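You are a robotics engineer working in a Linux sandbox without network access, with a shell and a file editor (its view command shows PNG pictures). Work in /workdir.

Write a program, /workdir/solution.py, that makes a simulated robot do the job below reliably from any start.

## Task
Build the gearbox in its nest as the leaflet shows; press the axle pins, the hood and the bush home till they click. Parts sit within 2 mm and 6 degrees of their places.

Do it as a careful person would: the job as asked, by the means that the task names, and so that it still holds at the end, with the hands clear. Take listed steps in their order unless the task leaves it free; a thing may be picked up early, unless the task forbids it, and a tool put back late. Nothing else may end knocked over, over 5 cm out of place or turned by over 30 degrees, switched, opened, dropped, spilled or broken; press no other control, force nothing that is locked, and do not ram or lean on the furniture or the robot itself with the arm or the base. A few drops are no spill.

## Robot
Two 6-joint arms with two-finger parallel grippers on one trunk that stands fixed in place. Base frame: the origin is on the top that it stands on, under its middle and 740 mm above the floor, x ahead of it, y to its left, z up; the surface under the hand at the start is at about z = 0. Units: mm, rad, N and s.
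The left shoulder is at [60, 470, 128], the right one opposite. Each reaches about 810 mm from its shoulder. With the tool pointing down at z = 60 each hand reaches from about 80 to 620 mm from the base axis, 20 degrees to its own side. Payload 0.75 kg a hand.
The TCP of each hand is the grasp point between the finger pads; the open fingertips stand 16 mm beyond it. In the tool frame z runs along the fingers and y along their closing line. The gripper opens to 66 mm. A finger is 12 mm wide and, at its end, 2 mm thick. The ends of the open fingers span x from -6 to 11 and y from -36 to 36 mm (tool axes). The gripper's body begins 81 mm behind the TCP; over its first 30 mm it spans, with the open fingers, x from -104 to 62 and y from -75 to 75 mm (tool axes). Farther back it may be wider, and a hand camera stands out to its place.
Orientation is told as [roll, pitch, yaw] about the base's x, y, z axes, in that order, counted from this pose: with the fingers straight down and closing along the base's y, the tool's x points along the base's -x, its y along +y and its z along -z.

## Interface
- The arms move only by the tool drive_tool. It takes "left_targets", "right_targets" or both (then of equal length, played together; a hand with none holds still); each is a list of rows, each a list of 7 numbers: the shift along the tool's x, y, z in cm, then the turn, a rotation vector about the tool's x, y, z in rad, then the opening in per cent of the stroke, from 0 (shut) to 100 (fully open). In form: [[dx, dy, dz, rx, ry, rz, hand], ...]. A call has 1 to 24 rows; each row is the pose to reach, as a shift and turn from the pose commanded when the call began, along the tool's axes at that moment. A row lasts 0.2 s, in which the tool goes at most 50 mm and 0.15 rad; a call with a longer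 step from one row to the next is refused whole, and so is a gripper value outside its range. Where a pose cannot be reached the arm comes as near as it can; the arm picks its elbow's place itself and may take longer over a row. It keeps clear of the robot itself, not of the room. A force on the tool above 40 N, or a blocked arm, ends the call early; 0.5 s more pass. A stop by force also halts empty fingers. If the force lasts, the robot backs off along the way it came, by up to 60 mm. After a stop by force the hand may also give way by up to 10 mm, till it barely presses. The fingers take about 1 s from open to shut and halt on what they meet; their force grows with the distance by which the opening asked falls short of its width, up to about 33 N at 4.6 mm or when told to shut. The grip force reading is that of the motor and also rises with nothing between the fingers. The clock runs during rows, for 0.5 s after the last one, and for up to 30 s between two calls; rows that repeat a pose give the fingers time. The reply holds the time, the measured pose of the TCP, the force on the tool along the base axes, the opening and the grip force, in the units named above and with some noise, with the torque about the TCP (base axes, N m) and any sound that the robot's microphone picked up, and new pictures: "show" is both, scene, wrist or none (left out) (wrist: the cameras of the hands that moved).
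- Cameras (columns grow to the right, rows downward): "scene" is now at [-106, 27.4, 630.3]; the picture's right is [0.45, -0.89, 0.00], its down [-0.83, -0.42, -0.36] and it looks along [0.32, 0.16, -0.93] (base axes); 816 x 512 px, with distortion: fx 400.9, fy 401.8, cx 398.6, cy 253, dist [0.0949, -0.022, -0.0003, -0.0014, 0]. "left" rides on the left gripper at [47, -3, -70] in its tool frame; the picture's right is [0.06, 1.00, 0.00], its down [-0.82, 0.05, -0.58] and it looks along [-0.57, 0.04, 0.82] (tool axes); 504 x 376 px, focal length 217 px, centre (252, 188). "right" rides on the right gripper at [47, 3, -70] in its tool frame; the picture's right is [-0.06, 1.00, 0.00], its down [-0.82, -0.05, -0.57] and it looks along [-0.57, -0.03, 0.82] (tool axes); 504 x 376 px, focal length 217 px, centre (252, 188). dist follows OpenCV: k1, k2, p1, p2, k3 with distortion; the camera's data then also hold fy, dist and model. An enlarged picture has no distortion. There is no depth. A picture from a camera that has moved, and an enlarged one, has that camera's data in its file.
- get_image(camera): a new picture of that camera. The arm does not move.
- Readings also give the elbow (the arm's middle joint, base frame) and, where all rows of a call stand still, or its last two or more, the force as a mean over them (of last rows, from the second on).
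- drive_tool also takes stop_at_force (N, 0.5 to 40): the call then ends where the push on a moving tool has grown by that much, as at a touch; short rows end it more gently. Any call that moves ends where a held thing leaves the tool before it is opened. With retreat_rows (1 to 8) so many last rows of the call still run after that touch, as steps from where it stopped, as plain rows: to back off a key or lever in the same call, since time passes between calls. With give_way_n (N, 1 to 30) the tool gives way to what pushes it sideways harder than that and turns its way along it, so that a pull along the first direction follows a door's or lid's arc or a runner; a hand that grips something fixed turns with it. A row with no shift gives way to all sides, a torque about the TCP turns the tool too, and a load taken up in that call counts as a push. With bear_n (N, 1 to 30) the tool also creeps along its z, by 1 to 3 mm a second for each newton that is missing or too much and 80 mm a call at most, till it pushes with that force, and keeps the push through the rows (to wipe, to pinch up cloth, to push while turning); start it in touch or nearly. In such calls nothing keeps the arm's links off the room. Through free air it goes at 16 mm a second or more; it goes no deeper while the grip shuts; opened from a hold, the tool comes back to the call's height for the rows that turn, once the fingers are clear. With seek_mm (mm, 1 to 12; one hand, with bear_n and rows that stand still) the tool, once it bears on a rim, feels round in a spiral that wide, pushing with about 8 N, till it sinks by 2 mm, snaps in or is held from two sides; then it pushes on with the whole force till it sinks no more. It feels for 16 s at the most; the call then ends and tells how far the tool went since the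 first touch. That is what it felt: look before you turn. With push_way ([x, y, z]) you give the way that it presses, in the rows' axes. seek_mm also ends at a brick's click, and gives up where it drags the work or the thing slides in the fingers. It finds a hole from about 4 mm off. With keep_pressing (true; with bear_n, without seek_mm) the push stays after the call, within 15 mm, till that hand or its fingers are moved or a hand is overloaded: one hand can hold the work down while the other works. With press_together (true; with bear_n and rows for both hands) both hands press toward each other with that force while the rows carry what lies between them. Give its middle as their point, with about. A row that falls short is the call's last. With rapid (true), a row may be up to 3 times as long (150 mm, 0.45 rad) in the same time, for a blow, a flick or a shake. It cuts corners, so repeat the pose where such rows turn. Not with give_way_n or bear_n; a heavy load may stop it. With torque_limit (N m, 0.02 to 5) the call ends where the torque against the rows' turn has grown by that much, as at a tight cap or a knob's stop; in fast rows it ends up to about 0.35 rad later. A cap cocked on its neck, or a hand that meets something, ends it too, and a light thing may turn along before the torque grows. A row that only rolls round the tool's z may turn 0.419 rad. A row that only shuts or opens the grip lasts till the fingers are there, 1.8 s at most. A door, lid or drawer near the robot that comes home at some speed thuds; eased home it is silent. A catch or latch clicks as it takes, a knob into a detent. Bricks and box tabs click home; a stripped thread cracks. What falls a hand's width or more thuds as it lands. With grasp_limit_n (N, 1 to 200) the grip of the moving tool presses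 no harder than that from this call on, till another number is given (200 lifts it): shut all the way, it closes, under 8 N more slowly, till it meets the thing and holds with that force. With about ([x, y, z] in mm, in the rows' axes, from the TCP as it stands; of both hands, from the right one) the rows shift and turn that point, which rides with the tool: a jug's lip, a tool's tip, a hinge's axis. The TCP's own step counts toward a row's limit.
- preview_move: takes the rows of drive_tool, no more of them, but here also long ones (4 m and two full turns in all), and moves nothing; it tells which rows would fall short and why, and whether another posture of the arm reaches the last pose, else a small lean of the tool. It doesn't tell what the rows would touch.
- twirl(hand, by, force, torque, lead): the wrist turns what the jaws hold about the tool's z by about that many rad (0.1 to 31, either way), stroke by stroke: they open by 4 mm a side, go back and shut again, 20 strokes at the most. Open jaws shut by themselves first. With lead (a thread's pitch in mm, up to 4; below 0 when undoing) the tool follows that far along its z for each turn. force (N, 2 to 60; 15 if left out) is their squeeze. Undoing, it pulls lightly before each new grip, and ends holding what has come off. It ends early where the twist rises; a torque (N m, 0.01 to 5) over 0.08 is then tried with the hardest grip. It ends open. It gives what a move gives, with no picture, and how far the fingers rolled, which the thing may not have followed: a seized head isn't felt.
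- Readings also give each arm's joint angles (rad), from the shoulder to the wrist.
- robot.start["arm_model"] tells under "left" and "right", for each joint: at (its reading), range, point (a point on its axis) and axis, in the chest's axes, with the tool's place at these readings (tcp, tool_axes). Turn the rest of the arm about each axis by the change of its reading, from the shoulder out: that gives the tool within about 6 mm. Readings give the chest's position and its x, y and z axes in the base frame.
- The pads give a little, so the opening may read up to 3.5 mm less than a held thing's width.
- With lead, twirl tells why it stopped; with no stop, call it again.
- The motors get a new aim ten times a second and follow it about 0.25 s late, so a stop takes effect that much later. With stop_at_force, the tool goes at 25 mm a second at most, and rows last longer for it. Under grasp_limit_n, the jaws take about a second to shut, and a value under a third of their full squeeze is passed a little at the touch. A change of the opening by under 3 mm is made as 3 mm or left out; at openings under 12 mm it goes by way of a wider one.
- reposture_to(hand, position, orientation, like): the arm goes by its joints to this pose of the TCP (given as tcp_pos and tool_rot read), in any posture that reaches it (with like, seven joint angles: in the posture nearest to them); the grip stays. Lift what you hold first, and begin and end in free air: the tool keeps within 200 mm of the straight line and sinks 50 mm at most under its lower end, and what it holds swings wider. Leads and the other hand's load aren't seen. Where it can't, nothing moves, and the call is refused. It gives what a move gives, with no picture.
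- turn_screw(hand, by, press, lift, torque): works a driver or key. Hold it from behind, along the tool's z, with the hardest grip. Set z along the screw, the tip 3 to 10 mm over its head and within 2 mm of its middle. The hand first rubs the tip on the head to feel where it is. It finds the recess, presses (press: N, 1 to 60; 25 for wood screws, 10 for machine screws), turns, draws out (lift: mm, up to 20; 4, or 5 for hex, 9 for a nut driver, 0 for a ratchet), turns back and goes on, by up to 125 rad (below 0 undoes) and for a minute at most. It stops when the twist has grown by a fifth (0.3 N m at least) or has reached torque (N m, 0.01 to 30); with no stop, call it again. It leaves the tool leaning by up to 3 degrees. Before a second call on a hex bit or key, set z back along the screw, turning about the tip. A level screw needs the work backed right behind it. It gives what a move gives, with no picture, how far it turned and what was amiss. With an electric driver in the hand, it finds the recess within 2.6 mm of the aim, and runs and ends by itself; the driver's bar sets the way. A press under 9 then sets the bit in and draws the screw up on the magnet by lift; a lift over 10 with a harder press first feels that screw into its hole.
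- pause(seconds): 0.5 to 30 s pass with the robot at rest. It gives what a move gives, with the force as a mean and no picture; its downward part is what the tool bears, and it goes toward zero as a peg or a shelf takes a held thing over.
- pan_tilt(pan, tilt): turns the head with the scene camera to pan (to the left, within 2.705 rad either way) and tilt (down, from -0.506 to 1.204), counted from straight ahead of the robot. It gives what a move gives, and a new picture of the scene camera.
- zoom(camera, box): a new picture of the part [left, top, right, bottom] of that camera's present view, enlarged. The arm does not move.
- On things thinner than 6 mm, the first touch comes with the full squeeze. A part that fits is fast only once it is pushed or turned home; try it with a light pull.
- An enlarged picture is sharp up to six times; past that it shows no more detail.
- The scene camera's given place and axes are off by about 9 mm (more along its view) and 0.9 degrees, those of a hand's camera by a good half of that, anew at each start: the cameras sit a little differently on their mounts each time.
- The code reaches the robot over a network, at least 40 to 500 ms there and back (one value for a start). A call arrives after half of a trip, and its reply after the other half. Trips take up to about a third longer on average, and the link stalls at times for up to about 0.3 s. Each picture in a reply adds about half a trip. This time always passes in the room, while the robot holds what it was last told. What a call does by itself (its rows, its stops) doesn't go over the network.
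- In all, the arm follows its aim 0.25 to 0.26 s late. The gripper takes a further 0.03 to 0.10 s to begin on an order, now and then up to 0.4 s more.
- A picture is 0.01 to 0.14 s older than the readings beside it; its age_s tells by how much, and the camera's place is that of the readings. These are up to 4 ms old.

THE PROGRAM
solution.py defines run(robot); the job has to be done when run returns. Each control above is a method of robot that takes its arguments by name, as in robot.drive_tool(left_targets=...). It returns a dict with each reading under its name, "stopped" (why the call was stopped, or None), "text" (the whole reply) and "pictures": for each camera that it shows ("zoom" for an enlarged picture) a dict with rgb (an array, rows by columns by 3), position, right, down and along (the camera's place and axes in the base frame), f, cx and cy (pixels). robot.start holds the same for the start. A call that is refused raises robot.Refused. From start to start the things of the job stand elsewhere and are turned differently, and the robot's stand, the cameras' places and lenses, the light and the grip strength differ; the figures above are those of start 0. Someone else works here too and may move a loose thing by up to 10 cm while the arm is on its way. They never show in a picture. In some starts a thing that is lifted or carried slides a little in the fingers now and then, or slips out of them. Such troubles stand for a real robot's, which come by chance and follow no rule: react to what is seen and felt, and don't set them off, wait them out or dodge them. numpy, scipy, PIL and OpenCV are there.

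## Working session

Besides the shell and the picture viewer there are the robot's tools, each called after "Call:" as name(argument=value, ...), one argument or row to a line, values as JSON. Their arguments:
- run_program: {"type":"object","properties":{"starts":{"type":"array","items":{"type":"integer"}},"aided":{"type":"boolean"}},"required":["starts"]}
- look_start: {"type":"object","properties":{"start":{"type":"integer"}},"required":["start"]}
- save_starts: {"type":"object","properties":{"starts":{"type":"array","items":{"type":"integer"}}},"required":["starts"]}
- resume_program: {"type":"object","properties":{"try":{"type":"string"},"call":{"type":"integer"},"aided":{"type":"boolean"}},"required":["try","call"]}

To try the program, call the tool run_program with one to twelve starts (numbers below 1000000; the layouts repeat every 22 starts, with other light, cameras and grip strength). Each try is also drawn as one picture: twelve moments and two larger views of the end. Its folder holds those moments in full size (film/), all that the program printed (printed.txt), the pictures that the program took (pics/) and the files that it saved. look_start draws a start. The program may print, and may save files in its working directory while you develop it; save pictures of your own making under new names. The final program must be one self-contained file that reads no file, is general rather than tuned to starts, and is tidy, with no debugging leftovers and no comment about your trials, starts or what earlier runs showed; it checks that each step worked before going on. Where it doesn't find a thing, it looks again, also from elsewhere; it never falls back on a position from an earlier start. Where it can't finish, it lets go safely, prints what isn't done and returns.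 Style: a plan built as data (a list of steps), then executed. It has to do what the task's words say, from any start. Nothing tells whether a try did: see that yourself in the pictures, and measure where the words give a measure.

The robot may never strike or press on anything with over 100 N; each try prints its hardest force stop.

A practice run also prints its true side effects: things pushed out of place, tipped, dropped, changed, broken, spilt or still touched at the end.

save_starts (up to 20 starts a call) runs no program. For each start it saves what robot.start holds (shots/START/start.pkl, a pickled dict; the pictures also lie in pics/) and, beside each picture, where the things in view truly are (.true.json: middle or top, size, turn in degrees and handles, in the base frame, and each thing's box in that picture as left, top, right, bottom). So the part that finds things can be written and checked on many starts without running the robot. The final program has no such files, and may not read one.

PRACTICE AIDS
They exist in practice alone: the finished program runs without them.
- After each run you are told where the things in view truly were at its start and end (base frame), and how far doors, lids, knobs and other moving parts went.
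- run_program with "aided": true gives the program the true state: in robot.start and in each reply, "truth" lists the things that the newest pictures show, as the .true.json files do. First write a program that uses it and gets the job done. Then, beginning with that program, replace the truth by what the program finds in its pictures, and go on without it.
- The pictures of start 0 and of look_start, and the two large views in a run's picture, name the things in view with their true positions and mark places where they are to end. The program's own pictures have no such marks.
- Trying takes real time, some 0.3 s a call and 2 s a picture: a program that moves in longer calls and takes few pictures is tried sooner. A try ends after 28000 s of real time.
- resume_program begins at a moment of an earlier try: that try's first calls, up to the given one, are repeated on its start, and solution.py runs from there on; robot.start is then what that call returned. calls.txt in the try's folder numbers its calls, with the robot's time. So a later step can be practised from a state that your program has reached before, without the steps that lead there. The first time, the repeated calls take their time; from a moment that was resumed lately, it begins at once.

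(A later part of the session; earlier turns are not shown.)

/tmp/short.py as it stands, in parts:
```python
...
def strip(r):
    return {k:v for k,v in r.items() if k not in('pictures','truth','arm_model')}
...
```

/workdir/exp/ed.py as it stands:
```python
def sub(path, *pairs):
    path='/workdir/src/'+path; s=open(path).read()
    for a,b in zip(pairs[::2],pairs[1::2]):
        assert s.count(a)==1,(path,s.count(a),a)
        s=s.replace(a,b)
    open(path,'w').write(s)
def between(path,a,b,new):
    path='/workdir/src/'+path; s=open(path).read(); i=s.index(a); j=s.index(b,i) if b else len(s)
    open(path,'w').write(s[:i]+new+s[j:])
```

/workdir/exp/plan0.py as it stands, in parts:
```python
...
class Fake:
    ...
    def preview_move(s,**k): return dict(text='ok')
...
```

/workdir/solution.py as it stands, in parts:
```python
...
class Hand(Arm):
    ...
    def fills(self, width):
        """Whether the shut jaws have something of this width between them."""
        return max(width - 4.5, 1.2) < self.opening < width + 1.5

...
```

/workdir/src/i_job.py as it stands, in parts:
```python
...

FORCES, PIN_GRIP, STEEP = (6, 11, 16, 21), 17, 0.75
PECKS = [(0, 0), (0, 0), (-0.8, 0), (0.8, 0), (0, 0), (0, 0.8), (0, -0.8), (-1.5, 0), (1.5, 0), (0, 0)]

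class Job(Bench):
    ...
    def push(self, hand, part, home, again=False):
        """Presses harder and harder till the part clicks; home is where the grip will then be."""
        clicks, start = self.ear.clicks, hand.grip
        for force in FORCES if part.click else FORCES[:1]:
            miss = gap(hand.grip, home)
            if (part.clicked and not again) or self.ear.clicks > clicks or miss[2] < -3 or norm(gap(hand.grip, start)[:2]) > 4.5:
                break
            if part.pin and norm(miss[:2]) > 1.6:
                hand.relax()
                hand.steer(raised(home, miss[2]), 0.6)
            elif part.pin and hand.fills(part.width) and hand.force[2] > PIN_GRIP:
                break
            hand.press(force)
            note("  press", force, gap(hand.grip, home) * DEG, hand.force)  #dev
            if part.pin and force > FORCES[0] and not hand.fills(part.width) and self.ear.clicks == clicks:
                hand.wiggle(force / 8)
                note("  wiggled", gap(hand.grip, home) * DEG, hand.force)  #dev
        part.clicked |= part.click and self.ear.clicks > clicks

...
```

```bash
cd /workdir && sed -n 455,500p runs/048_start152/out.txt | cut -c1-170; cat > /tmp/q.py <<'EOF'
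import pickle, numpy as np
L=pickle.load(open('runs/048_start152/log.pkl','rb'))
for i in range(627,640):
    e=L[i]; r=e['r']; a=e['args']
    rows=a.get('left_targets')
    print(i+1,e['call'],{k:v for k,v in a.items() if 'targets' not in k},len(rows) if rows else '',np.round(rows[-1],3) if rows else '',r.get('left_tcp_pos'),r.get('left_wrist_force'),r.get('left_opening'),r.get('heard'),str(r.get('stopped'))[:200])
EOF
python3 /tmp/q.py; sed -n 1,294p src/d_arm.py | grep -n "def press" -A22; grep -n "def relax" -A16 src/*.py;  grep -n "def creep" -A22 src/*.py
```

```text
      settle [ 0.06 -0.95 -5.93 -1.7   0.12 -0.  ] 1
      settle [ 0.05 -0.82 -4.62 -1.72  0.02 -0.  ] 1
      settle [ 0.14 -0.8  -4.52 -1.7   0.03 -0.  ] 1
      settle [ 0.14 -0.68 -4.42 -1.69  0.03 -0.  ] 1
      settle [ 0.14 -0.57 -4.32 -1.68  0.03 -0.  ] 1
      settle [ 0.21  0.48 -3.64 -1.22  0.03 -0.05] 1
      settle [ 0.05  0.49 -2.72 -1.24  0.13  0.03] 1
      settle [ 0.05  0.41 -2.62 -1.22  0.14  0.03] 1
      settle [ 0.04  0.44 -2.42 -1.19  0.14  0.03] 1
      settle [ 0.05  0.43 -2.32 -1.29  0.11 -0.02] 1
  hover [ 0.02 -0.85 14.92  0.98 -0.17  0.02] entry 13.1 (0, 0)
      creep 3.5 4.43 [134.36  56.93]
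      creep 0.6 -0.0 [134.36  56.83]
      creep 0.6 0.1 [134.46  56.73]
  sunk [ 0.2  -0.31 10.43  1.54 -0.04  0.02] [-0.2  4.5  0.4]
      creep 3.5 2.6 [134.48  56.11]
      creep 3.5 2.6 [134.58  55.93]
      creep 3.5 2.5 [134.76  56.17]
      creep 3.5 0.61 [134.44  56.63]
  down [ 0.17 -0.39  2.16  2.12  0.2  -0.06] [-1.4 11.8  8.4]
  press 6 [ 0.25 -0.95  2.03  2.25 -0.32  0.13] [ 1.6 -6.3 18.8]
  press 11 [ 0.36 -0.95  1.96  1.95 -0.28  0.17] [ 0.4 -4.4 27.9]
  press 16 [ 0.49 -0.92  1.86  1.72 -0.35  0.07] [-0.1 -6.6 37.7]
   ! 635 drive_tool stopped in row 5 (left hand): the force on the tool passed its limit at 44 N (the readings are from after the  None []
  press 21 [-0.   -1.1   2.08  1.42 -0.31 -0.  ] [ 1.4 -2.8  5.4]
  asm 0.75 341 [ 0.18 -0.65  0.26  0.    0.41 -0.13]
  seat 0.86 379 [-0.17 -0.22  1.72 -0.08 -0.55 -0.3 ] pic 193
  asm 0.78 237 [ 0.56 -0.65  0.27 -0.06  0.4  -0.11]
      settle [-1.   -3.74  2.1  -1.8   0.59 -0.19]
      settle [ 0.18 -0.25  2.18 -0.78  0.18  0.04]
      settle [ 0.55 -0.36  0.75 -0.87 -0.    0.22]
      settle [ 0.14  0.05 -1.92 -0.72  0.07  0.15] 1
      creep 3.5 1.72 [134.71  59.9 ]
      creep 3.5 0.2 [134.82  59.8 ]
   ! 652 drive_tool None snap []
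  press 6 [ 0.03 -0.13  0.87  0.75 -0.12 -0.15] [ 0.2 -2.9 18.6]
== take the hands away call 655 clock 736.7
== end call 656 cpu 96.52
628 drive_tool {} 3 [-0.139  0.023  0.353  0.     0.003 -0.001  0.   ] [141.7, 60.5, 58.7] [-0.8, 3.3, 2.7] 23.9 None None
629 drive_tool {} 3 [-0.138 -0.026  0.353 -0.     0.002  0.     0.   ] [141.8, 60.3, 56.1] [0.0, 2.0, 4.5] 23.9 None None
630 drive_tool {} 3 [-0.101 -0.007  0.354 -0.     0.004  0.     0.   ] [142.0, 60.5, 53.6] [-1.0, 5.8, 7.3] 23.9 None None
631 drive_tool {} 3 [-0.038  0.042  0.356 -0.     0.007 -0.001  0.   ] [141.7, 60.9, 53.0] [-1.4, 11.8, 8.4] 23.7 None None
632 drive_tool {} 6 [ 0.357 -0.033  0.601 -0.     0.018  0.003  0.   ] [141.8, 61.0, 52.8] [1.6, -6.3, 18.8] 23.7 None None
633 drive_tool {} 6 [ 0.053 -0.005  0.781  0.     0.016  0.001  0.   ] [141.9, 61.1, 52.7] [0.4, -4.4, 27.9] 23.7 None None
634 drive_tool {} 6 [ 0.065 -0.003  0.772  0.001  0.011  0.     0.   ] [142.0, 61.2, 52.6] [-0.1, -6.6, 37.7] 23.7 None None
635 drive_tool {} 6 [ 0.074 -0.002  0.771 -0.001  0.012  0.002  0.   ] [141.5, 61.1, 52.8] [1.4, -2.8, 5.4] 23.7 None stopped in row 5 (left hand): the force on the tool passed its limit at 44 N (the readings are from after the stop); the commanded pose is now the measured one
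636 drive_tool {} 1 [ 0.021 -0.147 -0.297  0.008 -0.007  0.002  0.   ] [141.5, 61.1, 53.0] [-0.2, 2.3, -0.1] 23.9 None None
637 drive_tool {} 1 [-0.  0.  0.  0.  0.  0. 50.] [139.5, 60.9, 53.0] [0.3, 2.1, -2.2] 32.9 None None
638 drive_tool {} 5 [ 2.510e-01 -1.630e-01 -1.046e+00  6.000e-03  1.000e-03  4.000e-03
  5.000e+01] [138.6, 61.1, 63.6] [0.2, -2.9, -1.2] 32.9 None None
639 drive_tool {} 4 [ 4.760e-01  1.070e-01 -2.147e+00 -2.000e-03  0.000e+00 -2.000e-03
  5.000e+01] [138.4, 60.9, 84.5] [-0.6, -3.0, -0.9] 32.9 None None
640 get_image {'camera': 'left'}   None None None None None
283:    def press(self, force):
284-        """Adds the joint deflections that push down with a force, and leaves the push on."""
285-        bend = -force * self.levers()[2] / STIFFNESS
286-        last = self.q + SAG + bend + self.play * np.sign(bend) * (np.abs(bend) > self.play / 2)
287-        return self.send([self.aim + (last - self.aim) * min(k / 4, 1) for k in range(1, 7)])
288-
289-    def relax(self):
290-        return self.send([self.q + SAG])
291-
292-    def set_jaws(self, opening):
293-        self.jaws = opening
294-        self.send([self.aim])
src/d_arm.py:289:    def relax(self):
src/d_arm.py-290-        return self.send([self.q + SAG])
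src/d_arm.py-291-
src/d_arm.py-292-    def set_jaws(self, opening):
src/d_arm.py-293-        self.jaws = opening
src/d_arm.py-294-        self.send([self.aim])
src/d_arm.py:253:    def creep(self, depth, plumb=False):
src/d_arm.py-254-        """Moves the shoulder's aim on downward; with plumb, the wrist's pitch makes up for the arc."""
src/d_arm.py-255-        jac, aim = self.levers(), self.aim.copy()
src/d_arm.py-256-        step = -depth / jac[2, SHOULDER]
src/d_arm.py-257-        aim[SHOULDER] = max(aim[SHOULDER], (self.q + SAG + 0.8 * self.play)[SHOULDER]) + step
src/d_arm.py-258-        if plumb:
src/d_arm.py-259-            bend = -0.8 * step * (jac[:2, SHOULDER] @ jac[:2, WRIST]) / (jac[:2, WRIST] @ jac[:2, WRIST])
src/d_arm.py-260-            aim[[BASE, WRIST]] = (self.q + SAG)[[BASE, WRIST]] + [0, bend + 0.6 * self.play[WRIST] * np.sign(bend)]
src/d_arm.py-261-        return self.send([(self.aim + aim) / 2, aim, aim])
src/d_arm.py-262-
src/d_arm.py:263:    def creep_to(self, level, slack, plumb=False):
src/d_arm.py-264-        """Creeps down till the grip is at a level, or has fallen short by slack mm against something."""
src/d_arm.py-265-        short = 0.0
src/d_arm.py-266-        while self.grip[2, 3] > level + 0.5 and short < slack:
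src/d_arm.py-267-            before = self.grip[2, 3]
src/d_arm.py-268-            step = min(3.5, before - level)
src/d_arm.py-269-            if not self.creep(step, plumb):
src/d_arm.py-270-                return
src/d_arm.py-271-            short = max(0.0, short + step - (before - self.grip[2, 3]))
src/d_arm.py-272-            note("      creep", step, before - self.grip[2, 3], self.grip[:2, 3])  #dev
src/d_arm.py-273-
src/d_arm.py-274-    def wiggle(self, radius):
src/d_arm.py-275-        """Circles sideways about the present aim, by the base and the wrist's pitch."""
src/d_arm.py-276-        joints, aims = [BASE, WRIST], []
src/d_arm.py-277-        swing = radius / np.linalg.norm(self.levers()[:2, joints], axis=0) + PLAY[joints]
src/d_arm.py-278-        for a in np.arange(12) * math.pi / 6:
src/d_arm.py-279-            aims.append(self.aim.copy())
src/d_arm.py-280-            aims[-1][joints] += swing * [math.sin(a), math.sin(3 * a)]
src/d_arm.py-281-        return self.send(aims + [self.aim])
src/d_arm.py-282-
src/d_arm.py-283-    def press(self, force):
src/d_arm.py-284-        """Adds the joint deflections that push down with a force, and leaves the push on."""
src/d_arm.py-285-        bend = -force * self.levers()[2] / STIFFNESS
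```

```bash
cd /workdir && cat > /tmp/q.py <<'EOF'
import glob,re
from collections import Counter
tot=Counter()
for f in sorted(glob.glob('runs/0[34][0-9]_start*/out.txt')):
    if int(f.split('/')[1][:3])<36: continue
    step='';prev=None;ev=[];again=False
    for l in open(f):
        if l.startswith('=='): step=l[3:].split(' call')[0];prev=None;again=False
        elif l.startswith('   !'): ev.append('STOP' if 'passed its limit' in l else 'snap' if ('snap' in l or 'click' in l) else '')
        elif l.startswith('  seat'): again=True;prev=None;ev=[]
        elif l.startswith('  press'):
            z=float(re.findall(r'\[([^\]]*)\]',l)[-1].split()[-1]); lev=l.split()[1]
            if lev=='6': prev=None
            if prev is not None and prev>27 or 'STOP' in ev: print(f.split('/')[1],step,'again' if again else 'held',lev,'before',prev,'now',z,[e for e in ev if e])
            if 'snap' in ev: tot[step.split()[2] if 'pin' not in step else 'pin',again,lev]+=1
            prev=z;ev=[]
        elif 'STOP' in ev and not l.startswith('   !'): print(f.split('/')[1],step,'STOP elsewhere',l[:80].strip()); ev=[]
        elif l.startswith('  down') or l.startswith('  wiggled'): ev=[]
for k in sorted(tot): print(k,tot[k])
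EOF
python3 /tmp/q.py | cut -c1-150
```

```text
036_start110 press the hood home held 16 before 27.5 now 30.8 []
036_start110 press the hood home held 21 before 30.8 now 32.5 ['snap']
036_start116 press the second axle pin home again 21 before 32.2 now 37.2 []
036_start129 press the bush home held 21 before 36.7 now 6.3 ['STOP']
040_start132 press the hood home held 21 before 29.6 now 35.6 []
040_start134 put the yellow gear on its pin again 16 before 29.0 now 34.3 []
040_start134 put the yellow gear on its pin STOP elsewhere wiggled [-0.37 -1.48 -0.43 -0.06 -0.01  0.57] [ 0.4 -2.8  5. ]
040_start134 put the yellow gear on its pin again 21 before 34.3 now 5.7 ['STOP']
041_start15 press the third axle pin home STOP elsewhere creep 3.5 -0.0 [90.34 86.15]
041_start15 press the third axle pin home STOP elsewhere settle [-0.13 -7.83 -7.03 -1.54 -0.07 -0.04]
041_start15 press the third axle pin home STOP elsewhere creep 3.5 0.1 [91.16 95.47]
048_start152 press the bush home held 16 before 27.9 now 37.7 []
048_start152 press the bush home held 21 before 37.7 now 5.4 ['STOP']
048_start154 press the hood home held 21 before 27.3 now 35.4 ['snap']
('bush', False, '11') 10
('bush', False, '16') 2
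('bush', False, '6') 13
('bush', True, '6') 2
('hood', False, '11') 15
('hood', False, '16') 2
('hood', False, '21') 2
('hood', False, '6') 4
('hood', True, '11') 1
('hood', True, '16') 1
('pin', False, '11') 24
('pin', False, '6') 60
('pin', True, '11') 4
('pin', True, '6') 4
```

```bash
cd /workdir && cat > /tmp/p.py <<'EOF'
from ed import *
sub('i_job.py',
"FORCES, PIN_GRIP, STEEP = (6, 11, 16, 21), 17, 0.75\n",
"FORCES, PIN_GRIP, GRIP_PUSH, STEEP = (6, 11, 16, 21), 17, 32, 0.75\n",
"""            elif part.pin and hand.fills(part.width) and hand.force[2] > PIN_GRIP:
                break
""",
"""            elif part.pin and hand.fills(part.width) and hand.force[2] > PIN_GRIP:
                break
            elif hand.load is part and hand.force[2] > GRIP_PUSH:
                break
""")
EOF
./r /tmp/p.py && ./final && python3 exp/lint.py && diff bak/final_046.py solution.py; cp solution.py bak/final_049.py; rm -rf bak/src_049; cp -r src bak/src_049; df -h /workdir | tail -1
```

```text
unused top []
unused methods []
unused attrs set()
2372 lines; {100: 260, 120: 47, 130: 1, 140: 0, 150: 0}
["# Places in the housing: x from the motor's end to the output, z from its underside."]
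['            print("Trying to %s: %s." % (title, setback))', '            print("Not done:", "; ".join(left[0] for left in PLAN[number:-1] or [step]))', '    print("The gearbox is built.")']
2016c2016
< FORCES, PIN_GRIP, STEEP = (6, 11, 16, 21), 17, 0.75
---
> FORCES, PIN_GRIP, GRIP_PUSH, STEEP = (6, 11, 16, 21), 17, 32, 0.75
2254a2255,2256
>                 break
>             elif hand.load is part and hand.force[2] > GRIP_PUSH:
/dev/vda        252G   13G   69G  16% /
```

Call:
run_program(
  starts=[165,166,167,168,169,170,171,153],
)

```text
start 165: the program ran to its end; ended at 856 s after 675 calls; force stops 0; side effects: none; picture: runs/049_start165/film.png
truly, at the start (base frame, mm): gear housing middle [66.0, -155.0, 20.0], turned 177.0 degrees; white gear middle [227.0, 272.0, 18.0], turned 68.0 degrees; yellow gear middle [249.0, 327.0, 18.0], turned 68.0 degrees; red gear middle [205.0, 216.0, 18.0], turned 68.0 degrees; output gear middle [253.0, 121.0, 10.0], turned 6.0 degrees; worm motor middle [234.0, -17.0, 8.0], turned 49.0 degrees; motor driver board middle [21.0, -283.0, 10.0], turned -148.0 degrees; gearbox hood middle [-17.0, 235.0, 10.0], turned -4.0 degrees; output bush middle [204.0, -385.0, 6.0], turned -171.0 degrees; gear parts board middle [185.0, 289.0, 9.0], turned 68.0 degrees; housing parts board middle [87.0, -188.0, 6.0], turned 81.0 degrees
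truly, at the end (base frame, mm): gear housing middle [130.0, 20.0, 23.0], turned 90.0 degrees; output gear middle [130.0, 64.0, 38.0], turned -12.0 degrees; gearbox hood middle [130.0, 20.0, 28.0], turned 90.0 degrees; output bush middle [131.0, 63.0, 42.0], turned 113.0 degrees; gear parts board middle [187.0, 287.0, 9.0], turned 69.0 degrees; housing parts board middle [87.0, -188.0, 6.0], turned 81.0 degrees
Trying to lay the motor into its pocket: the motor is not where it was.
The gearbox is built.

start 166: the program ran to its end; ended at 247 s after 213 calls; force stops 0; side effects: none; picture: runs/049_start166/film.png
truly, at the start (base frame, mm): gear housing middle [290.0, -105.0, 19.0], turned 80.0 degrees; white gear middle [251.0, 292.0, 18.0], turned 99.0 degrees; yellow gear middle [241.0, 351.0, 18.0], turned 99.0 degrees; red gear middle [261.0, 233.0, 18.0], turned 99.0 degrees; output gear middle [85.0, 92.0, 19.0], turned 21.0 degrees; worm motor middle [338.0, -293.0, 14.0], turned -164.0 degrees; motor driver board middle [118.0, -15.0, 15.0], turned -26.0 degrees; gearbox hood middle [-52.0, 221.0, 10.0], turned 164.0 degrees; output bush middle [227.0, 116.0, 6.0], turned 90.0 degrees; gear parts board middle [207.0, 285.0, 9.0], turned 99.0 degrees; housing parts board middle [228.0, -223.0, 6.0], turned 103.0 degrees
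truly, at the end (base frame, mm): gear housing middle [290.0, -105.0, 19.0], turned 80.0 degrees; white gear middle [251.0, 292.0, 18.0], turned 99.0 degrees; yellow gear middle [241.0, 351.0, 18.0], turned 99.0 degrees; red gear middle [261.0, 233.0, 18.0], turned 99.0 degrees; output gear middle [81.0, 113.0, 15.0], turned 36.0 degrees; worm motor middle [338.0, -293.0, 14.0], turned -164.0 degrees; motor driver board middle [226.0, -16.0, 7.0], turned 0.0 degrees; axle pin middle [178.0, 244.0, 17.0], turned 99.0 degrees; axle pin middle [172.0, 279.0, 17.0], turned 99.0 degrees; gearbox hood middle [-52.0, 221.0, 10.0], turned 164.0 degrees; output bush middle [227.0, 116.0, 6.0], turned 90.0 degrees; gear parts board middle [207.0, 285.0, 9.0], turned 99.0 degrees; housing parts board middle [228.0, -223.0, 6.0], turned 103.0 degrees; gearbox leaflet middle [-173.0, -140.0, 133.0], turned 93.0 degrees
Trying to clear the nest: the output gear is not where it was.
Trying to clear the nest: the left hand was stopped on its way.
Trying to clear the nest: the left hand was stopped on its way.
Trying to clear the nest: the left hand was stopped on its way.
Trying to clear the nest: the left hand was stopped on its way.
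Trying to clear the nest: the left hand was stopped on its way.
Trying to clear the nest: the left hand was stopped on its way.
Trying to take the hands away: the left hand was stopped on its way.
Trying to take the hands away: the left hand was stopped on its way.
Trying to take the hands away: the left hand was stopped on its way.
Trying to take the hands away: the left hand was stopped on its way.
Trying to take the hands away: the left hand was stopped on its way.
Trying to take the hands away: the left hand was stopped on its way.
Trying to take the hands away: the left hand was stopped on its way.
Not done: clear the nest; set the housing into the nest; look over the top; press the first axle pin home; press the second axle pin home; press the third axle pin home; lay the motor into its pocket; set the driver board on its studs; put the white gear on its pin; put the yellow gear on its pin; put the red gear on its pin; put the output gear on its shaft; press the hood home; press the bush home

start 167: the program ran to its end; ended at 878 s after 828 calls; force stops 0; side effects: none; picture: runs/049_start167/film.png
truly, at the start (base frame, mm): gear housing middle [6.0, -151.0, 20.0], turned -87.0 degrees; white gear middle [215.0, 247.0, 18.0], turned 79.0 degrees; yellow gear middle [227.0, 306.0, 18.0], turned 79.0 degrees; red gear middle [203.0, 189.0, 18.0], turned 79.0 degrees; output gear middle [188.0, -2.0, 16.0], turned 155.0 degrees; worm motor middle [324.0, -145.0, 8.0], turned -177.0 degrees; motor driver board middle [247.0, -56.0, 7.0], turned -122.0 degrees; gearbox hood middle [-41.0, 280.0, 10.0], turned 179.0 degrees; output bush middle [239.0, -146.0, 6.0], turned 66.0 degrees; housing parts board middle [90.0, -183.0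, 6.0], turned 100.0 degrees; gear parts board middle [171.0, 256.0, 9.0], turned 79.0 degrees
truly, at the end (base frame, mm): gear housing middle [130.0, 20.0, 23.0], turned 90.0 degrees; output gear middle [131.0, 63.0, 38.0], turned 112.0 degrees; gearbox hood middle [130.0, 20.0, 28.0], turned 90.0 degrees; output bush middle [131.0, 63.0, 42.0], turned 97.0 degrees; gear parts board middle [171.0, 256.0, 9.0], turned 79.0 degrees; housing parts board middle [90.0, -183.0, 6.0], turned 100.0 degrees
The gearbox is built.

start 168: the program ran to its end; ended at 1123 s after 957 calls; force stops 0; side effects: none; picture: runs/049_start168/film.png
truly, at the start (base frame, mm): gear housing middle [28.0, -250.0, 20.0], turned -99.0 degrees; white gear middle [99.0, 221.0, 18.0], turned 72.0 degrees; yellow gear middle [117.0, 278.0, 18.0], turned 72.0 degrees; red gear middle [81.0, 164.0, 18.0], turned 72.0 degrees; output gear middle [222.0, 205.0, 10.0], turned -56.0 degrees; worm motor middle [-36.0, -122.0, 8.0], turned 121.0 degrees; motor driver board middle [263.0, -362.0, 7.0], turned -52.0 degrees; gearbox hood middle [229.0, -69.0, 10.0], turned -177.0 degrees; output bush middle [189.0, -180.0, 6.0], turned -109.0 degrees; gear parts board middle [56.0, 235.0, 9.0], turned 72.0 degrees; housing parts board middle [65.0, -265.0, 6.0], turned 90.0 degrees
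truly, at the end (base frame, mm): gear housing middle [80.0, -30.0, 23.0], turned 90.0 degrees; white gear middle [72.0, -44.0, 20.0], turned 70.0 degrees; yellow gear middle [83.0, -27.0, 24.0], turned 157.0 degrees; red gear middle [72.0, -9.0, 29.0], turned 138.0 degrees; output gear middle [81.0, 14.0, 38.0], turned -16.0 degrees; worm motor middle [90.0, -64.0, 19.0], turned 90.0 degrees; motor driver board middle [66.0, -73.0, 23.0], turned 90.0 degrees; axle pin middle [72.0, -45.0, 23.0], turned 105.0 degrees; axle pin middle [82.0, -27.0, 23.0], turned 121.0 degrees; axle pin middle [72.0, -9.0, 23.0], turned 150.0 degrees; gearbox hood middle [80.0, -30.0, 28.0], turned 90.0 degrees; output bush middle [81.0, 13.0, 42.0], turned -145.0 degrees; housing parts board middle [65.0, -265.0, 6.0], turned 90.0 degrees; gear parts board middle [57.0, 234.0, 9.0], turned 73.0 degrees
Trying to press the hood home: the hood does not go home.
The gearbox is built.

start 169: the program ran to its end; ended at 854 s after 678 calls; force stops 0; side effects: none; picture: runs/049_start169/film.png
truly, at the start (base frame, mm): gear housing middle [10.0, -187.0, 19.0], turned 70.0 degrees; white gear middle [283.0, 233.0, 18.0], turned 73.0 degrees; yellow gear middle [301.0, 290.0, 18.0], turned 73.0 degrees; red gear middle [265.0, 176.0, 18.0], turned 73.0 degrees; output gear middle [74.0, 126.0, 10.0], turned -152.0 degrees; worm motor middle [316.0, -139.0, 8.0], turned -60.0 degrees; motor driver board middle [284.0, -301.0, 7.0], turned -53.0 degrees; gearbox hood middle [-35.0, 200.0, 10.0], turned -66.0 degrees; output bush middle [263.0, -214.0, 6.0], turned 123.0 degrees; gear parts board middle [240.0, 246.0, 9.0], turned 73.0 degrees; housing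 parts board middle [107.0, -195.0, 6.0], turned 87.0 degrees
truly, at the end (base frame, mm): gear housing middle [130.0, 20.0, 23.0], turned 90.0 degrees; output gear middle [131.0, 63.0, 38.0], turned -149.0 degrees; gearbox hood middle [130.0, 20.0, 28.0], turned 90.0 degrees; output bush middle [131.0, 63.0, 42.0], turned 142.0 degrees; gear parts board middle [241.0, 246.0, 9.0], turned 73.0 degrees; housing parts board middle [107.0, -195.0, 6.0], turned 87.0 degrees
Trying to set the housing into the nest: the housing slipped out of the fingers.
The gearbox is built.

start 170: the program ran to its end; ended at 798 s after 684 calls; force stops 0; side effects: none; picture: runs/049_start170/film.png
truly, at the start (base frame, mm): gear housing middle [275.0, -90.0, 15.0], turned 86.0 degrees; white gear middle [157.0, 222.0, 18.0], turned 86.0 degrees; yellow gear middle [161.0, 282.0, 18.0], turned 86.0 degrees; red gear middle [152.0, 163.0, 18.0], turned 86.0 degrees; output gear middle [-46.0, 242.0, 10.0], turned 140.0 degrees; worm motor middle [300.0, -241.0, 8.0], turned -50.0 degrees; motor driver board middle [126.0, 26.0, 15.0], turned -16.0 degrees; gearbox hood middle [290.0, 105.0, 10.0], turned 136.0 degrees; output bush middle [60.0, -112.0, 11.0], turned -65.0 degrees; gear parts board middle [112.0, 226.0, 9.0], turned 86.0 degrees
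truly, at the end (base frame, mm): gear housing middle [130.0, 20.0, 23.0], turned 90.0 degrees; output gear middle [130.0, 62.0, 38.0], turned -170.0 degrees; gearbox hood middle [130.0, 20.0, 28.0], turned 90.0 degrees; output bush middle [131.0, 63.0, 42.0], turned -84.0 degrees; gear parts board middle [112.0, 225.0, 9.0], turned 86.0 degrees; housing parts board middle [82.0, -190.0, 6.0], turned 80.0 degrees
Trying to lay the motor into its pocket: the motor is not where it was.
The gearbox is built.

start 171: the program ran to its end; ended at 810 s after 659 calls; force stops 0; side effects: none; picture: runs/049_start171/film.png
truly, at the start (base frame, mm): gear housing middle [352.0, -164.0, 15.0], turned -15.0 degrees; white gear middle [171.0, 262.0, 18.0], turned 82.0 degrees; yellow gear middle [179.0, 322.0, 18.0], turned 82.0 degrees; red gear middle [163.0, 203.0, 18.0], turned 82.0 degrees; output gear middle [45.0, 293.0, 13.0], turned -123.0 degrees; worm motor middle [190.0, -288.0, 12.0], turned 77.0 degrees; motor driver board middle [295.0, -47.0, 7.0], turned 158.0 degrees; gearbox hood middle [-128.0, 216.0, 10.0], turned -161.0 degrees; output bush middle [279.0, 91.0, 6.0], turned -68.0 degrees; gear parts board middle [126.0, 268.0, 9.0], turned 82.0 degrees; housing parts board middle [102.0, -221.0, 6.0], turned 118.0 degrees
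truly, at the end (base frame, mm): gear housing middle [130.0, 20.0, 23.0], turned 90.0 degrees; output gear middle [131.0, 63.0, 38.0], turned -71.0 degrees; gearbox hood middle [130.0, 20.0, 28.0], turned 90.0 degrees; output bush middle [131.0, 63.0, 42.0], turned -83.0 degrees; gear parts board middle [127.0, 266.0, 9.0], turned 83.0 degrees; housing parts board middle [102.0, -221.0, 6.0], turned 118.0 degrees
The gearbox is built.

start 153: the program ran to its end; ended at 1088 s after 829 calls; force stops 0; side effects: none; picture: runs/049_start153/film.png
truly, at the start (base frame, mm): gear housing middle [163.0, -209.0, 20.0], turned -57.0 degrees; white gear middle [186.0, 151.0, 18.0], turned 60.0 degrees; yellow gear middle [216.0, 203.0, 18.0], turned 60.0 degrees; red gear middle [156.0, 99.0, 18.0], turned 60.0 degrees; output gear middle [107.0, -3.0, 23.0], turned 1.0 degrees; worm motor middle [20.0, -261.0, 8.0], turned -149.0 degrees; motor driver board middle [186.0, -44.0, 7.0], turned 143.0 degrees; gearbox hood middle [-92.0, 268.0, 10.0], turned 59.0 degrees; output bush middle [274.0, -20.0, 6.0], turned -175.0 degrees; housing parts board middle [191.0, -246.0, 6.0], turned 121.0 degrees; gear parts board middle [147.0, 173.0, 9.0], turned 60.0 degrees
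truly, at the end (base frame, mm): gear housing middle [80.0, -30.0, 23.0], turned 90.0 degrees; output gear middle [80.0, 13.0, 38.0], turned -6.0 degrees; gearbox hood middle [80.0, -30.0, 28.0], turned 90.0 degrees; output bush middle [81.0, 13.0, 42.0], turned 61.0 degrees; housing parts board middle [191.0, -246.0, 6.0], turned 121.0 degrees; gear parts board middle [146.0, 174.0, 9.0], turned 60.0 degrees
The gearbox is built.
```

View /workdir/runs/049_start166/film.png

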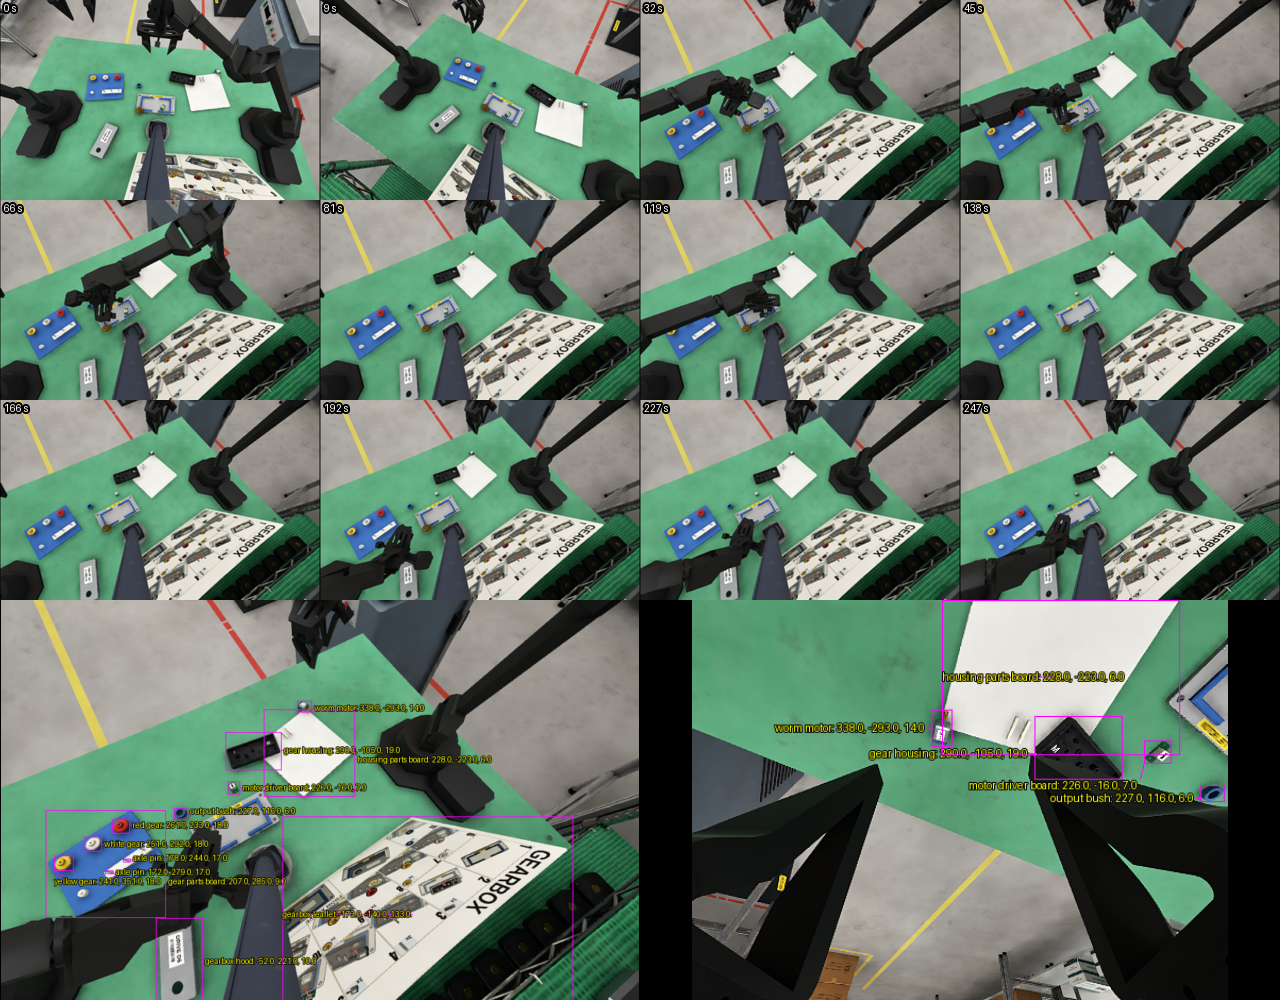

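```bash
cd /workdir && tail -62 runs/049_start166/calls.txt | tr '\n' ';'; echo; ls runs/049_start166/pics | grep png | tail -22 | tr '\n' ' '; echo; sed -n 95,252p src/d_arm.py
```

```text
152 172.4 s preview_move;153 172.6 s preview_move;154 172.7 s preview_move;155 173.0 s preview_move;156 173.2 s preview_move;157 173.3 s preview_move;158 173.5 s preview_move;159 173.6 s preview_move;160 173.7 s preview_move;161 178.4 s drive_tool;162 179.8 s drive_tool;163 179.9 s get_image;164 181.4 s zoom;165 182.3 s preview_move;166 182.5 s preview_move;167 187.3 s drive_tool;168 191.9 s drive_tool;169 194.4 s drive_tool;170 194.5 s get_image;171 194.7 s zoom;172 197.1 s drive_tool;173 198.7 s drive_tool;174 199.9 s drive_tool;175 201.2 s drive_tool;176 203.0 s drive_tool;177 204.7 s drive_tool;178 205.8 s drive_tool;179 207.0 s drive_tool;180 208.2 s drive_tool;181 209.4 s drive_tool;182 210.7 s drive_tool;183 211.9 s drive_tool;184 213.1 s drive_tool;185 214.3 s drive_tool;186 215.5 s drive_tool;187 216.8 s drive_tool;188 218.0 s drive_tool;189 219.2 s drive_tool;190 220.4 s drive_tool;191 221.6 s drive_tool;192 222.8 s drive_tool;193 224.1 s drive_tool;194 225.3 s drive_tool;195 226.5 s drive_tool;196 227.7 s drive_tool;197 229.0 s drive_tool;198 229.8 s drive_tool;199 231.0 s drive_tool;200 232.7 s drive_tool;201 234.1 s drive_tool;202 235.2 s drive_tool;203 236.2 s drive_tool;204 237.2 s drive_tool;205 238.3 s drive_tool;206 239.3 s drive_tool;207 240.4 s drive_tool;208 241.4 s drive_tool;209 242.5 s drive_tool;210 243.5 s drive_tool;211 244.6 s drive_tool;212 245.6 s drive_tool;213 246.6 s drive_tool;
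048_right.png 049_zoom.png 051_right.png 052_zoom.png 056_right.png 057_zoom.png 060_right.png 061_zoom.png 081_left.png 082_zoom.png 086_left.png 087_zoom.png 094_left.png 095_zoom.png 120_left.png 121_zoom.png 127_left.png 128_zoom.png 182_left.png 183_zoom.png 190_left.png 191_zoom.png 
        self.ear.hear(reply)

    def sense(self, read):
        solved = self.chain.solve(read, self.q)
        self.q = self.q if solved is None else solved

    @property
    def grip(self):
        """Where the grip frame truly is, as far as the calibration tells."""
        return self.chain.forward(self.q + self.offsets)[0]

    def angles_along(self, poses, margin=0.0):
        """Readings that put the grip at each pose in turn, each joint by a margin inside its range."""
        q, out = self.q + self.offsets, []
        low = np.minimum(self.chain.range[:, 0] + margin, self.q - 0.01)
        high = np.maximum(self.chain.range[:, 1] - margin, self.q + 0.01)
        for target in poses:
            q = self.chain.solve(target, q)
            if q is None or np.any(q - self.offsets < low) or np.any(q - self.offsets > high):
                raise Setback("the %s hand cannot reach there" % self.side)
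            out.append(q - self.offsets)
        return out

    def rows_for(self, aims, opening):
        back, rows, last = inv(self.chain.forward(self.aim)[0] @ inv(TCP_TO_TIP)), [], np.zeros(3)
        for aim in aims:
            tool = back @ self.chain.forward(aim)[0] @ inv(TCP_TO_TIP)
            short = turn_of(tool[:3, :3])
            last = min(short, short - 2 * math.pi * unit(short), key=lambda way: norm(way - last))
            rows.append([float(v) for v in np.r_[tool[:3, 3] / 10, last, 100 * min(opening / STROKE, 1)]])
        return {self.side + "_targets": rows}

    def send(self, aims):
        """Plays joint aims as rows; returns whether all of them ran."""
        fine, last = [], self.aim
        for aim in aims:
            step = gap(self.chain.forward(aim)[0], self.chain.forward(last)[0])
            parts = int(max(norm(step[:3]) / 44, norm(step[3:]) / 0.14, np.abs(aim - last).max() / 0.2)) + 1
            fine += [last + (aim - last) * k / parts for k in range(1, parts + 1)]
            last = aim
        for first in range(0, len(fine), 20):
            batch = fine[first:first + 20]
            reply = self.robot.drive_tool(**self.rows_for(batch, self.jaws))
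            self.take(reply)
            self.doubt[:, 0, 0] += np.square(0.01 * np.abs(batch[-1] - self.aim).max() + 0.0004)
            short = re.search(r"out of reach.*?row (\d+).*?short by ([\d.]+)", reply["text"])
            if reply["stopped"]:
                self.aim = self.q.copy()
            elif short:
                before, last = ([self.aim] + batch)[int(short[1]) - 1:int(short[1]) + 1]
                step = norm(gap(self.chain.forward(last)[0], self.chain.forward(before)[0])[:3])
                self.aim = last + (before - last) * min(float(short[2]) / (step + 0.1), 1)
            else:
                self.aim = batch[-1]
                continue
            self.doubt[:] = np.diag([0.012 ** 2, 0.002 ** 2])
            return False
        return True

    def leading(self, path):
        """Aims that lead the joints along a path of readings, each ahead of it by the joint's play."""
        aims, side, mark = [], np.zeros(6), self.q.copy()
        for q in path:
            moved = np.abs(q - mark) > 0.0003
            side = np.where(moved, np.sign(q - mark), side)
            mark = np.where(moved, q, mark)
            aims.append(q + SAG + self.play * side)
        return aims, side

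    def follow(self, path, keep=()):
        """Runs along a path and comes to rest, learning the joints' sag and play; joints in keep hold their aims."""
        aims, side = self.leading(path)
        before, kept = self.q, np.isin(np.arange(6), keep)
        if not self.send([np.where(kept, self.aim, aim) for aim in aims + aims[-1:] + [path[-1] + SAG]]):
            return False
        for j in np.flatnonzero(~kept):
            way = side[j] or np.sign(self.q[j] - before[j]) * (abs(self.q[j] - before[j]) > 0.005)
            if way:
                seen = np.array([1.0, way])
                gain = self.doubt[j] @ seen / (seen @ self.doubt[j] @ seen + JITTER[j] ** 2)
                surprise = np.clip(path[-1][j] - self.q[j] + self.play[j] * (side[j] - way), -0.03, 0.03)
                self.aim[j] -= gain[0] * surprise
                self.play[j] = np.clip(self.play[j] + gain[1] * surprise, 0.4 * PLAY[j], 2.0 * PLAY[j])
                self.doubt[j] -= np.outer(gain, seen @ self.doubt[j])
                self.doubt[j] += np.diag([0.0003 ** 2, 0.0001 ** 2])
        return True

    def line(self, target, pace=30.0):
        """A straight move of the grip; pace in mm a row."""
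        return self.follow(self.angles_along(steps(self.grip, target, pace)))

    def rise(self, height, pace=12.0):
        goal = raised(self.grip, height)
        for _ in range(3):
            try:
                self.line(goal, pace)
            except Setback:
                self.sink(self.grip[2, 3] - goal[2, 3])
            if self.grip[2, 3] > goal[2, 3] - 7:
                return

    def levers(self, point=np.zeros(3)):
        """How a point that rides with the grip moves with each joint."""
        end, jac = self.chain.forward(self.q + self.offsets)
        jac[:3] += np.cross(jac[3:].T, end[:3, :3] @ point).T
        return jac

    def miss(self, target, point, above=0.0):
        """The step onto the shoulder's arc through a pose, so high above that pose; with its change by joint."""
        jac, shear = self.levers(point), np.eye(6)
        shear[[0, 1, 3, 4], 2] = -jac[[0, 1, 3, 4], SHOULDER] / jac[2, SHOULDER]
        return shear @ gap(target @ pose(point), self.grip @ pose(point)) + above * np.eye(6)[2], shear @ jac

    def trim(self, miss, jac, within, keep):
        """One correction by as few joints as will do."""
        scale = 1 / np.array(within)[[0, 0, 1, 2, 2, 3]]
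        miss, jac = miss * scale, jac * scale[:, None]
        jolt = np.square(jac * JITTER).sum(0)
        best, least = None, np.inf
        for joints in JOINT_SETS:
            step = np.linalg.lstsq(jac[:, joints], miss, rcond=None)[0]
            cost = np.square(miss - jac[:, joints] @ step).sum() + 0.5 * jolt[joints].sum()
            if cost < least and not np.isin(joints, keep).any():
                best, least = (joints, step), cost
        q = self.q.copy()
        q[best[0]] += 0.85 * best[1]
        return self.follow([q], keep)

    def settle(self, target, within, point=np.zeros(3), above=0.0, tries=6, keep=()):
        """Trims till a point that rides with the grip is within (across, upward, tilt, yaw) of its place."""
        for left in range(tries, -1, -1):
            miss, jac = self.miss(target, point, above)
            note("      settle", miss * DEG, *keep[:1])  #dev
            if all(np.array([norm(miss[:2]), abs(miss[2]), norm(miss[3:5]), abs(miss[5])]) < within):
                return True
            if not left or not self.trim(miss, jac, within, keep):
                return False

    def steer(self, target, within, point=np.zeros(3)):
        """Trims sideways only, by the base and the wrist's pitch."""
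        return self.settle(target, (within, 50, 1, 1), point, tries=4, keep=(1, 2, 3, 5))

    def close_in(self, target, point):
        """Steers, and creeps down, in turn, till a point that rides with the grip is just above its place."""
        for _ in range(5):
            self.steer(target, 0.35, point)
            height = -self.miss(target, point)[0][2]
            if height < 2.7:
                return
            self.creep(min(2.2, height - 1.8))

    def sink(self, depth):
        """Goes down, or up, by the shoulder alone, which strays least; what is in the way is only touched lightly."""
        step = -depth / self.levers()[2, SHOULDER] * np.eye(6)[SHOULDER]
        rows = int(abs(depth) / 2.5) + 1
        aims = self.leading([self.q + step * k / rows for k in range(1, rows + 1)])[0]
        return self.send(aims + aims[-1:])
```

```bash
cd /workdir && cat > solution.py <<'EOF'
def run(robot):
    print(robot.start["text"][:1500])
    for name, row in dict(x=[1,0,0], mx=[-1,0,0], y=[0,1,0], my=[0,-1,0], z=[0,0,1], mz=[0,0,-1]).items():
        r = robot.preview_move(left_targets=[[0.5*k*v for v in row] + [0,0,0,60] for k in range(1,7)])
        print(name, r["text"][:260].replace("\n", " | "))
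EOF
cat src/g_room.py; cat src/e_hand.py | sed -n 1,103p | grep -n "def follow" -A25
```

```text
# ---------------------------------------------------------------- room to move

CRUISE = 58.0


def box_points(xs, ys, zs, counts):
    return np.stack(np.meshgrid(*(np.linspace(*ends, n) for ends, n in zip((xs, ys, zs), counts))), -1).reshape(-1, 3)


GRIPPER = np.vstack([
    box_points((-33, 28), (-75, 75), (-115, -97), (3, 7, 2)),
    box_points((30, 59), (-12, 12), (-112, -95), (2, 2, 2)),
    box_points((-106, -60), (-24, 24), (-160, -125), (2, 3, 2)),
    box_points((-25, 25), (-30, 30), (-215, -140), (2, 2, 3)),
])


def finger_points(opening, heights, across):
    return np.array([(x, side * (opening / 2 + min(1.6 + 0.46 * h, 24)), -h) for h in heights for side in (1, -1)
                     for x in np.linspace(-min(5 + 0.343 * h, 28), min(5 + 0.25 * h, 26), across)])


def placed(poses, points):
    """The points carried by each of the poses."""
    poses = np.asarray(poses)
    return points @ poses[:, :3, :3].transpose(0, 2, 1) + poses[:, None, :3, 3]


def from_column(points, centre, radius, height):
    out, up = np.linalg.norm(points[..., :2] - centre, axis=-1) - radius, points[..., 2] - height
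    return np.hypot(np.maximum(out, 0), np.maximum(up, 0)) + np.minimum(np.maximum(out, up), 0)


def facing(grip):
    """The way that a hand's camera looks over the top."""
    return math.atan2(-grip[0, 1], grip[1, 1])


def bearing(hand, place):
    return math.atan2(place[1] - hand.base[1], place[0] - hand.base[0])


def twist(hand, grip):
    """How far the hand is turned from facing away from its shoulder."""
    return wrap(facing(grip) - bearing(hand, grip[:3, 3]))


def between(hand, start, goal, place, share):
    """A grip at a place, with so much of the turn from start to goal done the way that the wrist allows."""
    leans = [downward((0, 0, 0), facing(t))[:3, :3].T @ t[:3, :3] for t in (start, goal)]
    yaw = bearing(hand, place) + twist(hand, start) * (1 - share) + twist(hand, goal) * share
    return downward(place, yaw) @ pose(rot=leans[0] @ turn(share * turn_of(leans[0].T @ leans[1])))


class Room:
    """The large things that a hand must keep clear of."""

    def __init__(self):
        self.leaflet = None

    def distance(self, points):
        x, y, z = np.moveaxis(points, -1, 0)
        gaps = [from_column(points, 0, 51, 52), from_column(points, 0, 33, 102), x + 330]
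        gaps.append(np.hypot(x + MAST_LEAN * np.maximum(z - 100, 0), y) * 0.95 - 20)
        for base in ((60, 470), (60, -470)):
            gaps += [from_column(points, base, 112, 88), from_column(points, base, 45, 260)]
        if self.leaflet is not None:
            x, y, z = np.moveaxis(carry(inv(self.leaflet), points), -1, 0)
            gaps.append(np.max([x * math.sin(LEAFLET_SLOPE) + z * math.cos(LEAFLET_SLOPE), np.abs(y) - 210, z - 265], 0) - 6)
        return np.min(gaps, 0)

    def clearance(self, grips, opening, load=np.zeros((0, 3)), floor=32.0):
        """For each pose of the grip, the least distance of the hand and its load from the room."""
        body = placed(grips, GRIPPER)
        rest = placed(grips, np.vstack([finger_points(opening, range(0, 81, 16), 3), load]))
        return np.min([self.distance(body).min(1), body[..., 2].min(1) - floor, self.distance(rest).min(1)], 0)

    def route(self, hand, start, goal, opening, load):
        """Poses from start to goal, by the shortest way round the room's things."""
        ends = self.clearance([start, goal], opening, load)
        a, b = start[:3, 3], goal[:3, 3]
        corners = [np.r_[x, y * hand.sign, (a[2] + b[2]) / 2] for x in range(-60, 300, 50) for y in range(-40, 320, 50)]
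        ways = [((a + b) / 2, 0.5)] + [(corner, share) for corner in corners for share in (0.5, 0.0, 1.0)]
        ways.sort(key=lambda way: round(norm(way[0] - a) + norm(way[0] - b) + 40 * abs(way[1] - 0.5)))
        swing = abs(twist(hand, goal) - twist(hand, start))
        best, least = None, np.inf
        for via, share in ways:
            path = []
            for p, q, s, t in ((a, via, 0.0, share), (via, b, share, 1.0)):
                count = int(max(norm(q - p) / 30, swing * (t - s) / 0.15)) + 1
                path += [between(hand, start, goal, p + (q - p) * k, s + (t - s) * k) for k in np.arange(1, count + 1) / count]
            places = np.array(path)[:, :3, 3]
            wanted = [end - 1 + 0.08 * np.linalg.norm(places - p, axis=1) for end, p in zip(ends, (a, b))]
            clear = self.clearance(path, opening, load)
            short = (np.minimum(20, np.min(wanted, 0)) - clear).max()
            if short <= 0:
                return path
            if short < least and clear.min() > min(3, ends.min() - 1):
                best, least = path, short
        if best is None:
            raise Setback("the %s hand has no clear way there" % hand.side)
        return best
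```

Call:
resume_program(
  try="049_start166",
  call=176,
  aided=true,
)

```text
start 166: the program ran to its end; ended at 204 s after 6 calls; force stops 0; side effects: gearbox output is still touched; picture: runs/050_start166/film.png
truly, at the start (base frame, mm): gear housing middle [290.0, -105.0, 19.0], turned 80.0 degrees; white gear middle [251.0, 292.0, 18.0], turned 99.0 degrees; yellow gear middle [241.0, 351.0, 18.0], turned 99.0 degrees; red gear middle [261.0, 233.0, 18.0], turned 99.0 degrees; output gear middle [85.0, 92.0, 19.0], turned 21.0 degrees; worm motor middle [338.0, -293.0, 14.0], turned -164.0 degrees; motor driver board middle [118.0, -15.0, 15.0], turned -26.0 degrees; gearbox hood middle [-52.0, 221.0, 10.0], turned 164.0 degrees; output bush middle [227.0, 116.0, 6.0], turned 90.0 degrees; gear parts board middle [207.0, 285.0, 9.0], turned 99.0 degrees; housing parts board middle [228.0, -223.0, 6.0], turned 103.0 degrees
truly, at the end (base frame, mm): gear housing middle [290.0, -105.0, 19.0], turned 80.0 degrees; white gear middle [251.0, 292.0, 18.0], turned 99.0 degrees; yellow gear middle [241.0, 351.0, 18.0], turned 99.0 degrees; red gear middle [261.0, 233.0, 18.0], turned 99.0 degrees; worm motor middle [338.0, -293.0, 14.0], turned -164.0 degrees; motor driver board middle [226.0, -16.0, 7.0], turned 0.0 degrees; axle pin middle [178.0, 244.0, 17.0], turned 99.0 degrees; axle pin middle [172.0, 279.0, 17.0], turned 99.0 degrees; gearbox hood middle [-52.0, 221.0, 10.0], turned 164.0 degrees; output bush middle [227.0, 116.0, 6.0], turned 90.0 degrees; gear parts board middle [207.0, 285.0, 9.0], turned 99.0 degrees; housing parts board middle [228.0, -223.0, 6.0], turned 103.0 degrees; gearbox leaflet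 middle [-173.0, -140.0, 133.0], turned 93.0 degrees
clock: 203.0
left_tcp_pos: [64.1, 81.2, 47.4]
left_tool_rot: [0.553, 0.255, -2.404]
left_wrist_force: [-1.7, -3.3, 0.7]
left_torque: [0.19, -0.16, 0.19]
left_opening: 12.9
left_finger_force: 33.0
left_joint angles: [1.852, 0.227, 0.0, 2.051, -0.78, 0.92, -0.12]
left_elbow: [25.1, 348.9, 406.8]
right_tcp_pos: [294.4, -304.8, 219.1]
right_tool_rot: [0.051, 0.033, 0.604]
right_wrist_force: [0.0, 1.1, -0.3]
right_torque: [0.01, 0.02, 0.03]
right_opening: 65.9
right_finger_force: 0.0
right_joint angles: [0.579, -0.215, 0.0, 1.836, 0.051, 1.555, -0.026]
right_elbow: [55.2, -472.9, 434.1]
left joints allow a turn about the tool's z of: [2.793, -0.175]
chest position: [-0.2, -0.0, 128.1]
chest axes: [[1.0, 0.0, 0.0], [0.0, 1.0, 0.0], [0.0, 0.0, 1.0]]
head pan, tilt: [-0.552, 1.199]
x every row is in reach
mx every row is in reach
y left hand would fall short: row 6 (row 6: the arm would meet the robot's body; short by 8.0 mm and 0.0 rad; no clear posture reaches the last pose from here; it does with the tool turned by [-0.035, -0.244, 0.052] rad about the base axes)
my every row is in reach
z every row is in reach
mz every row is in reach
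```

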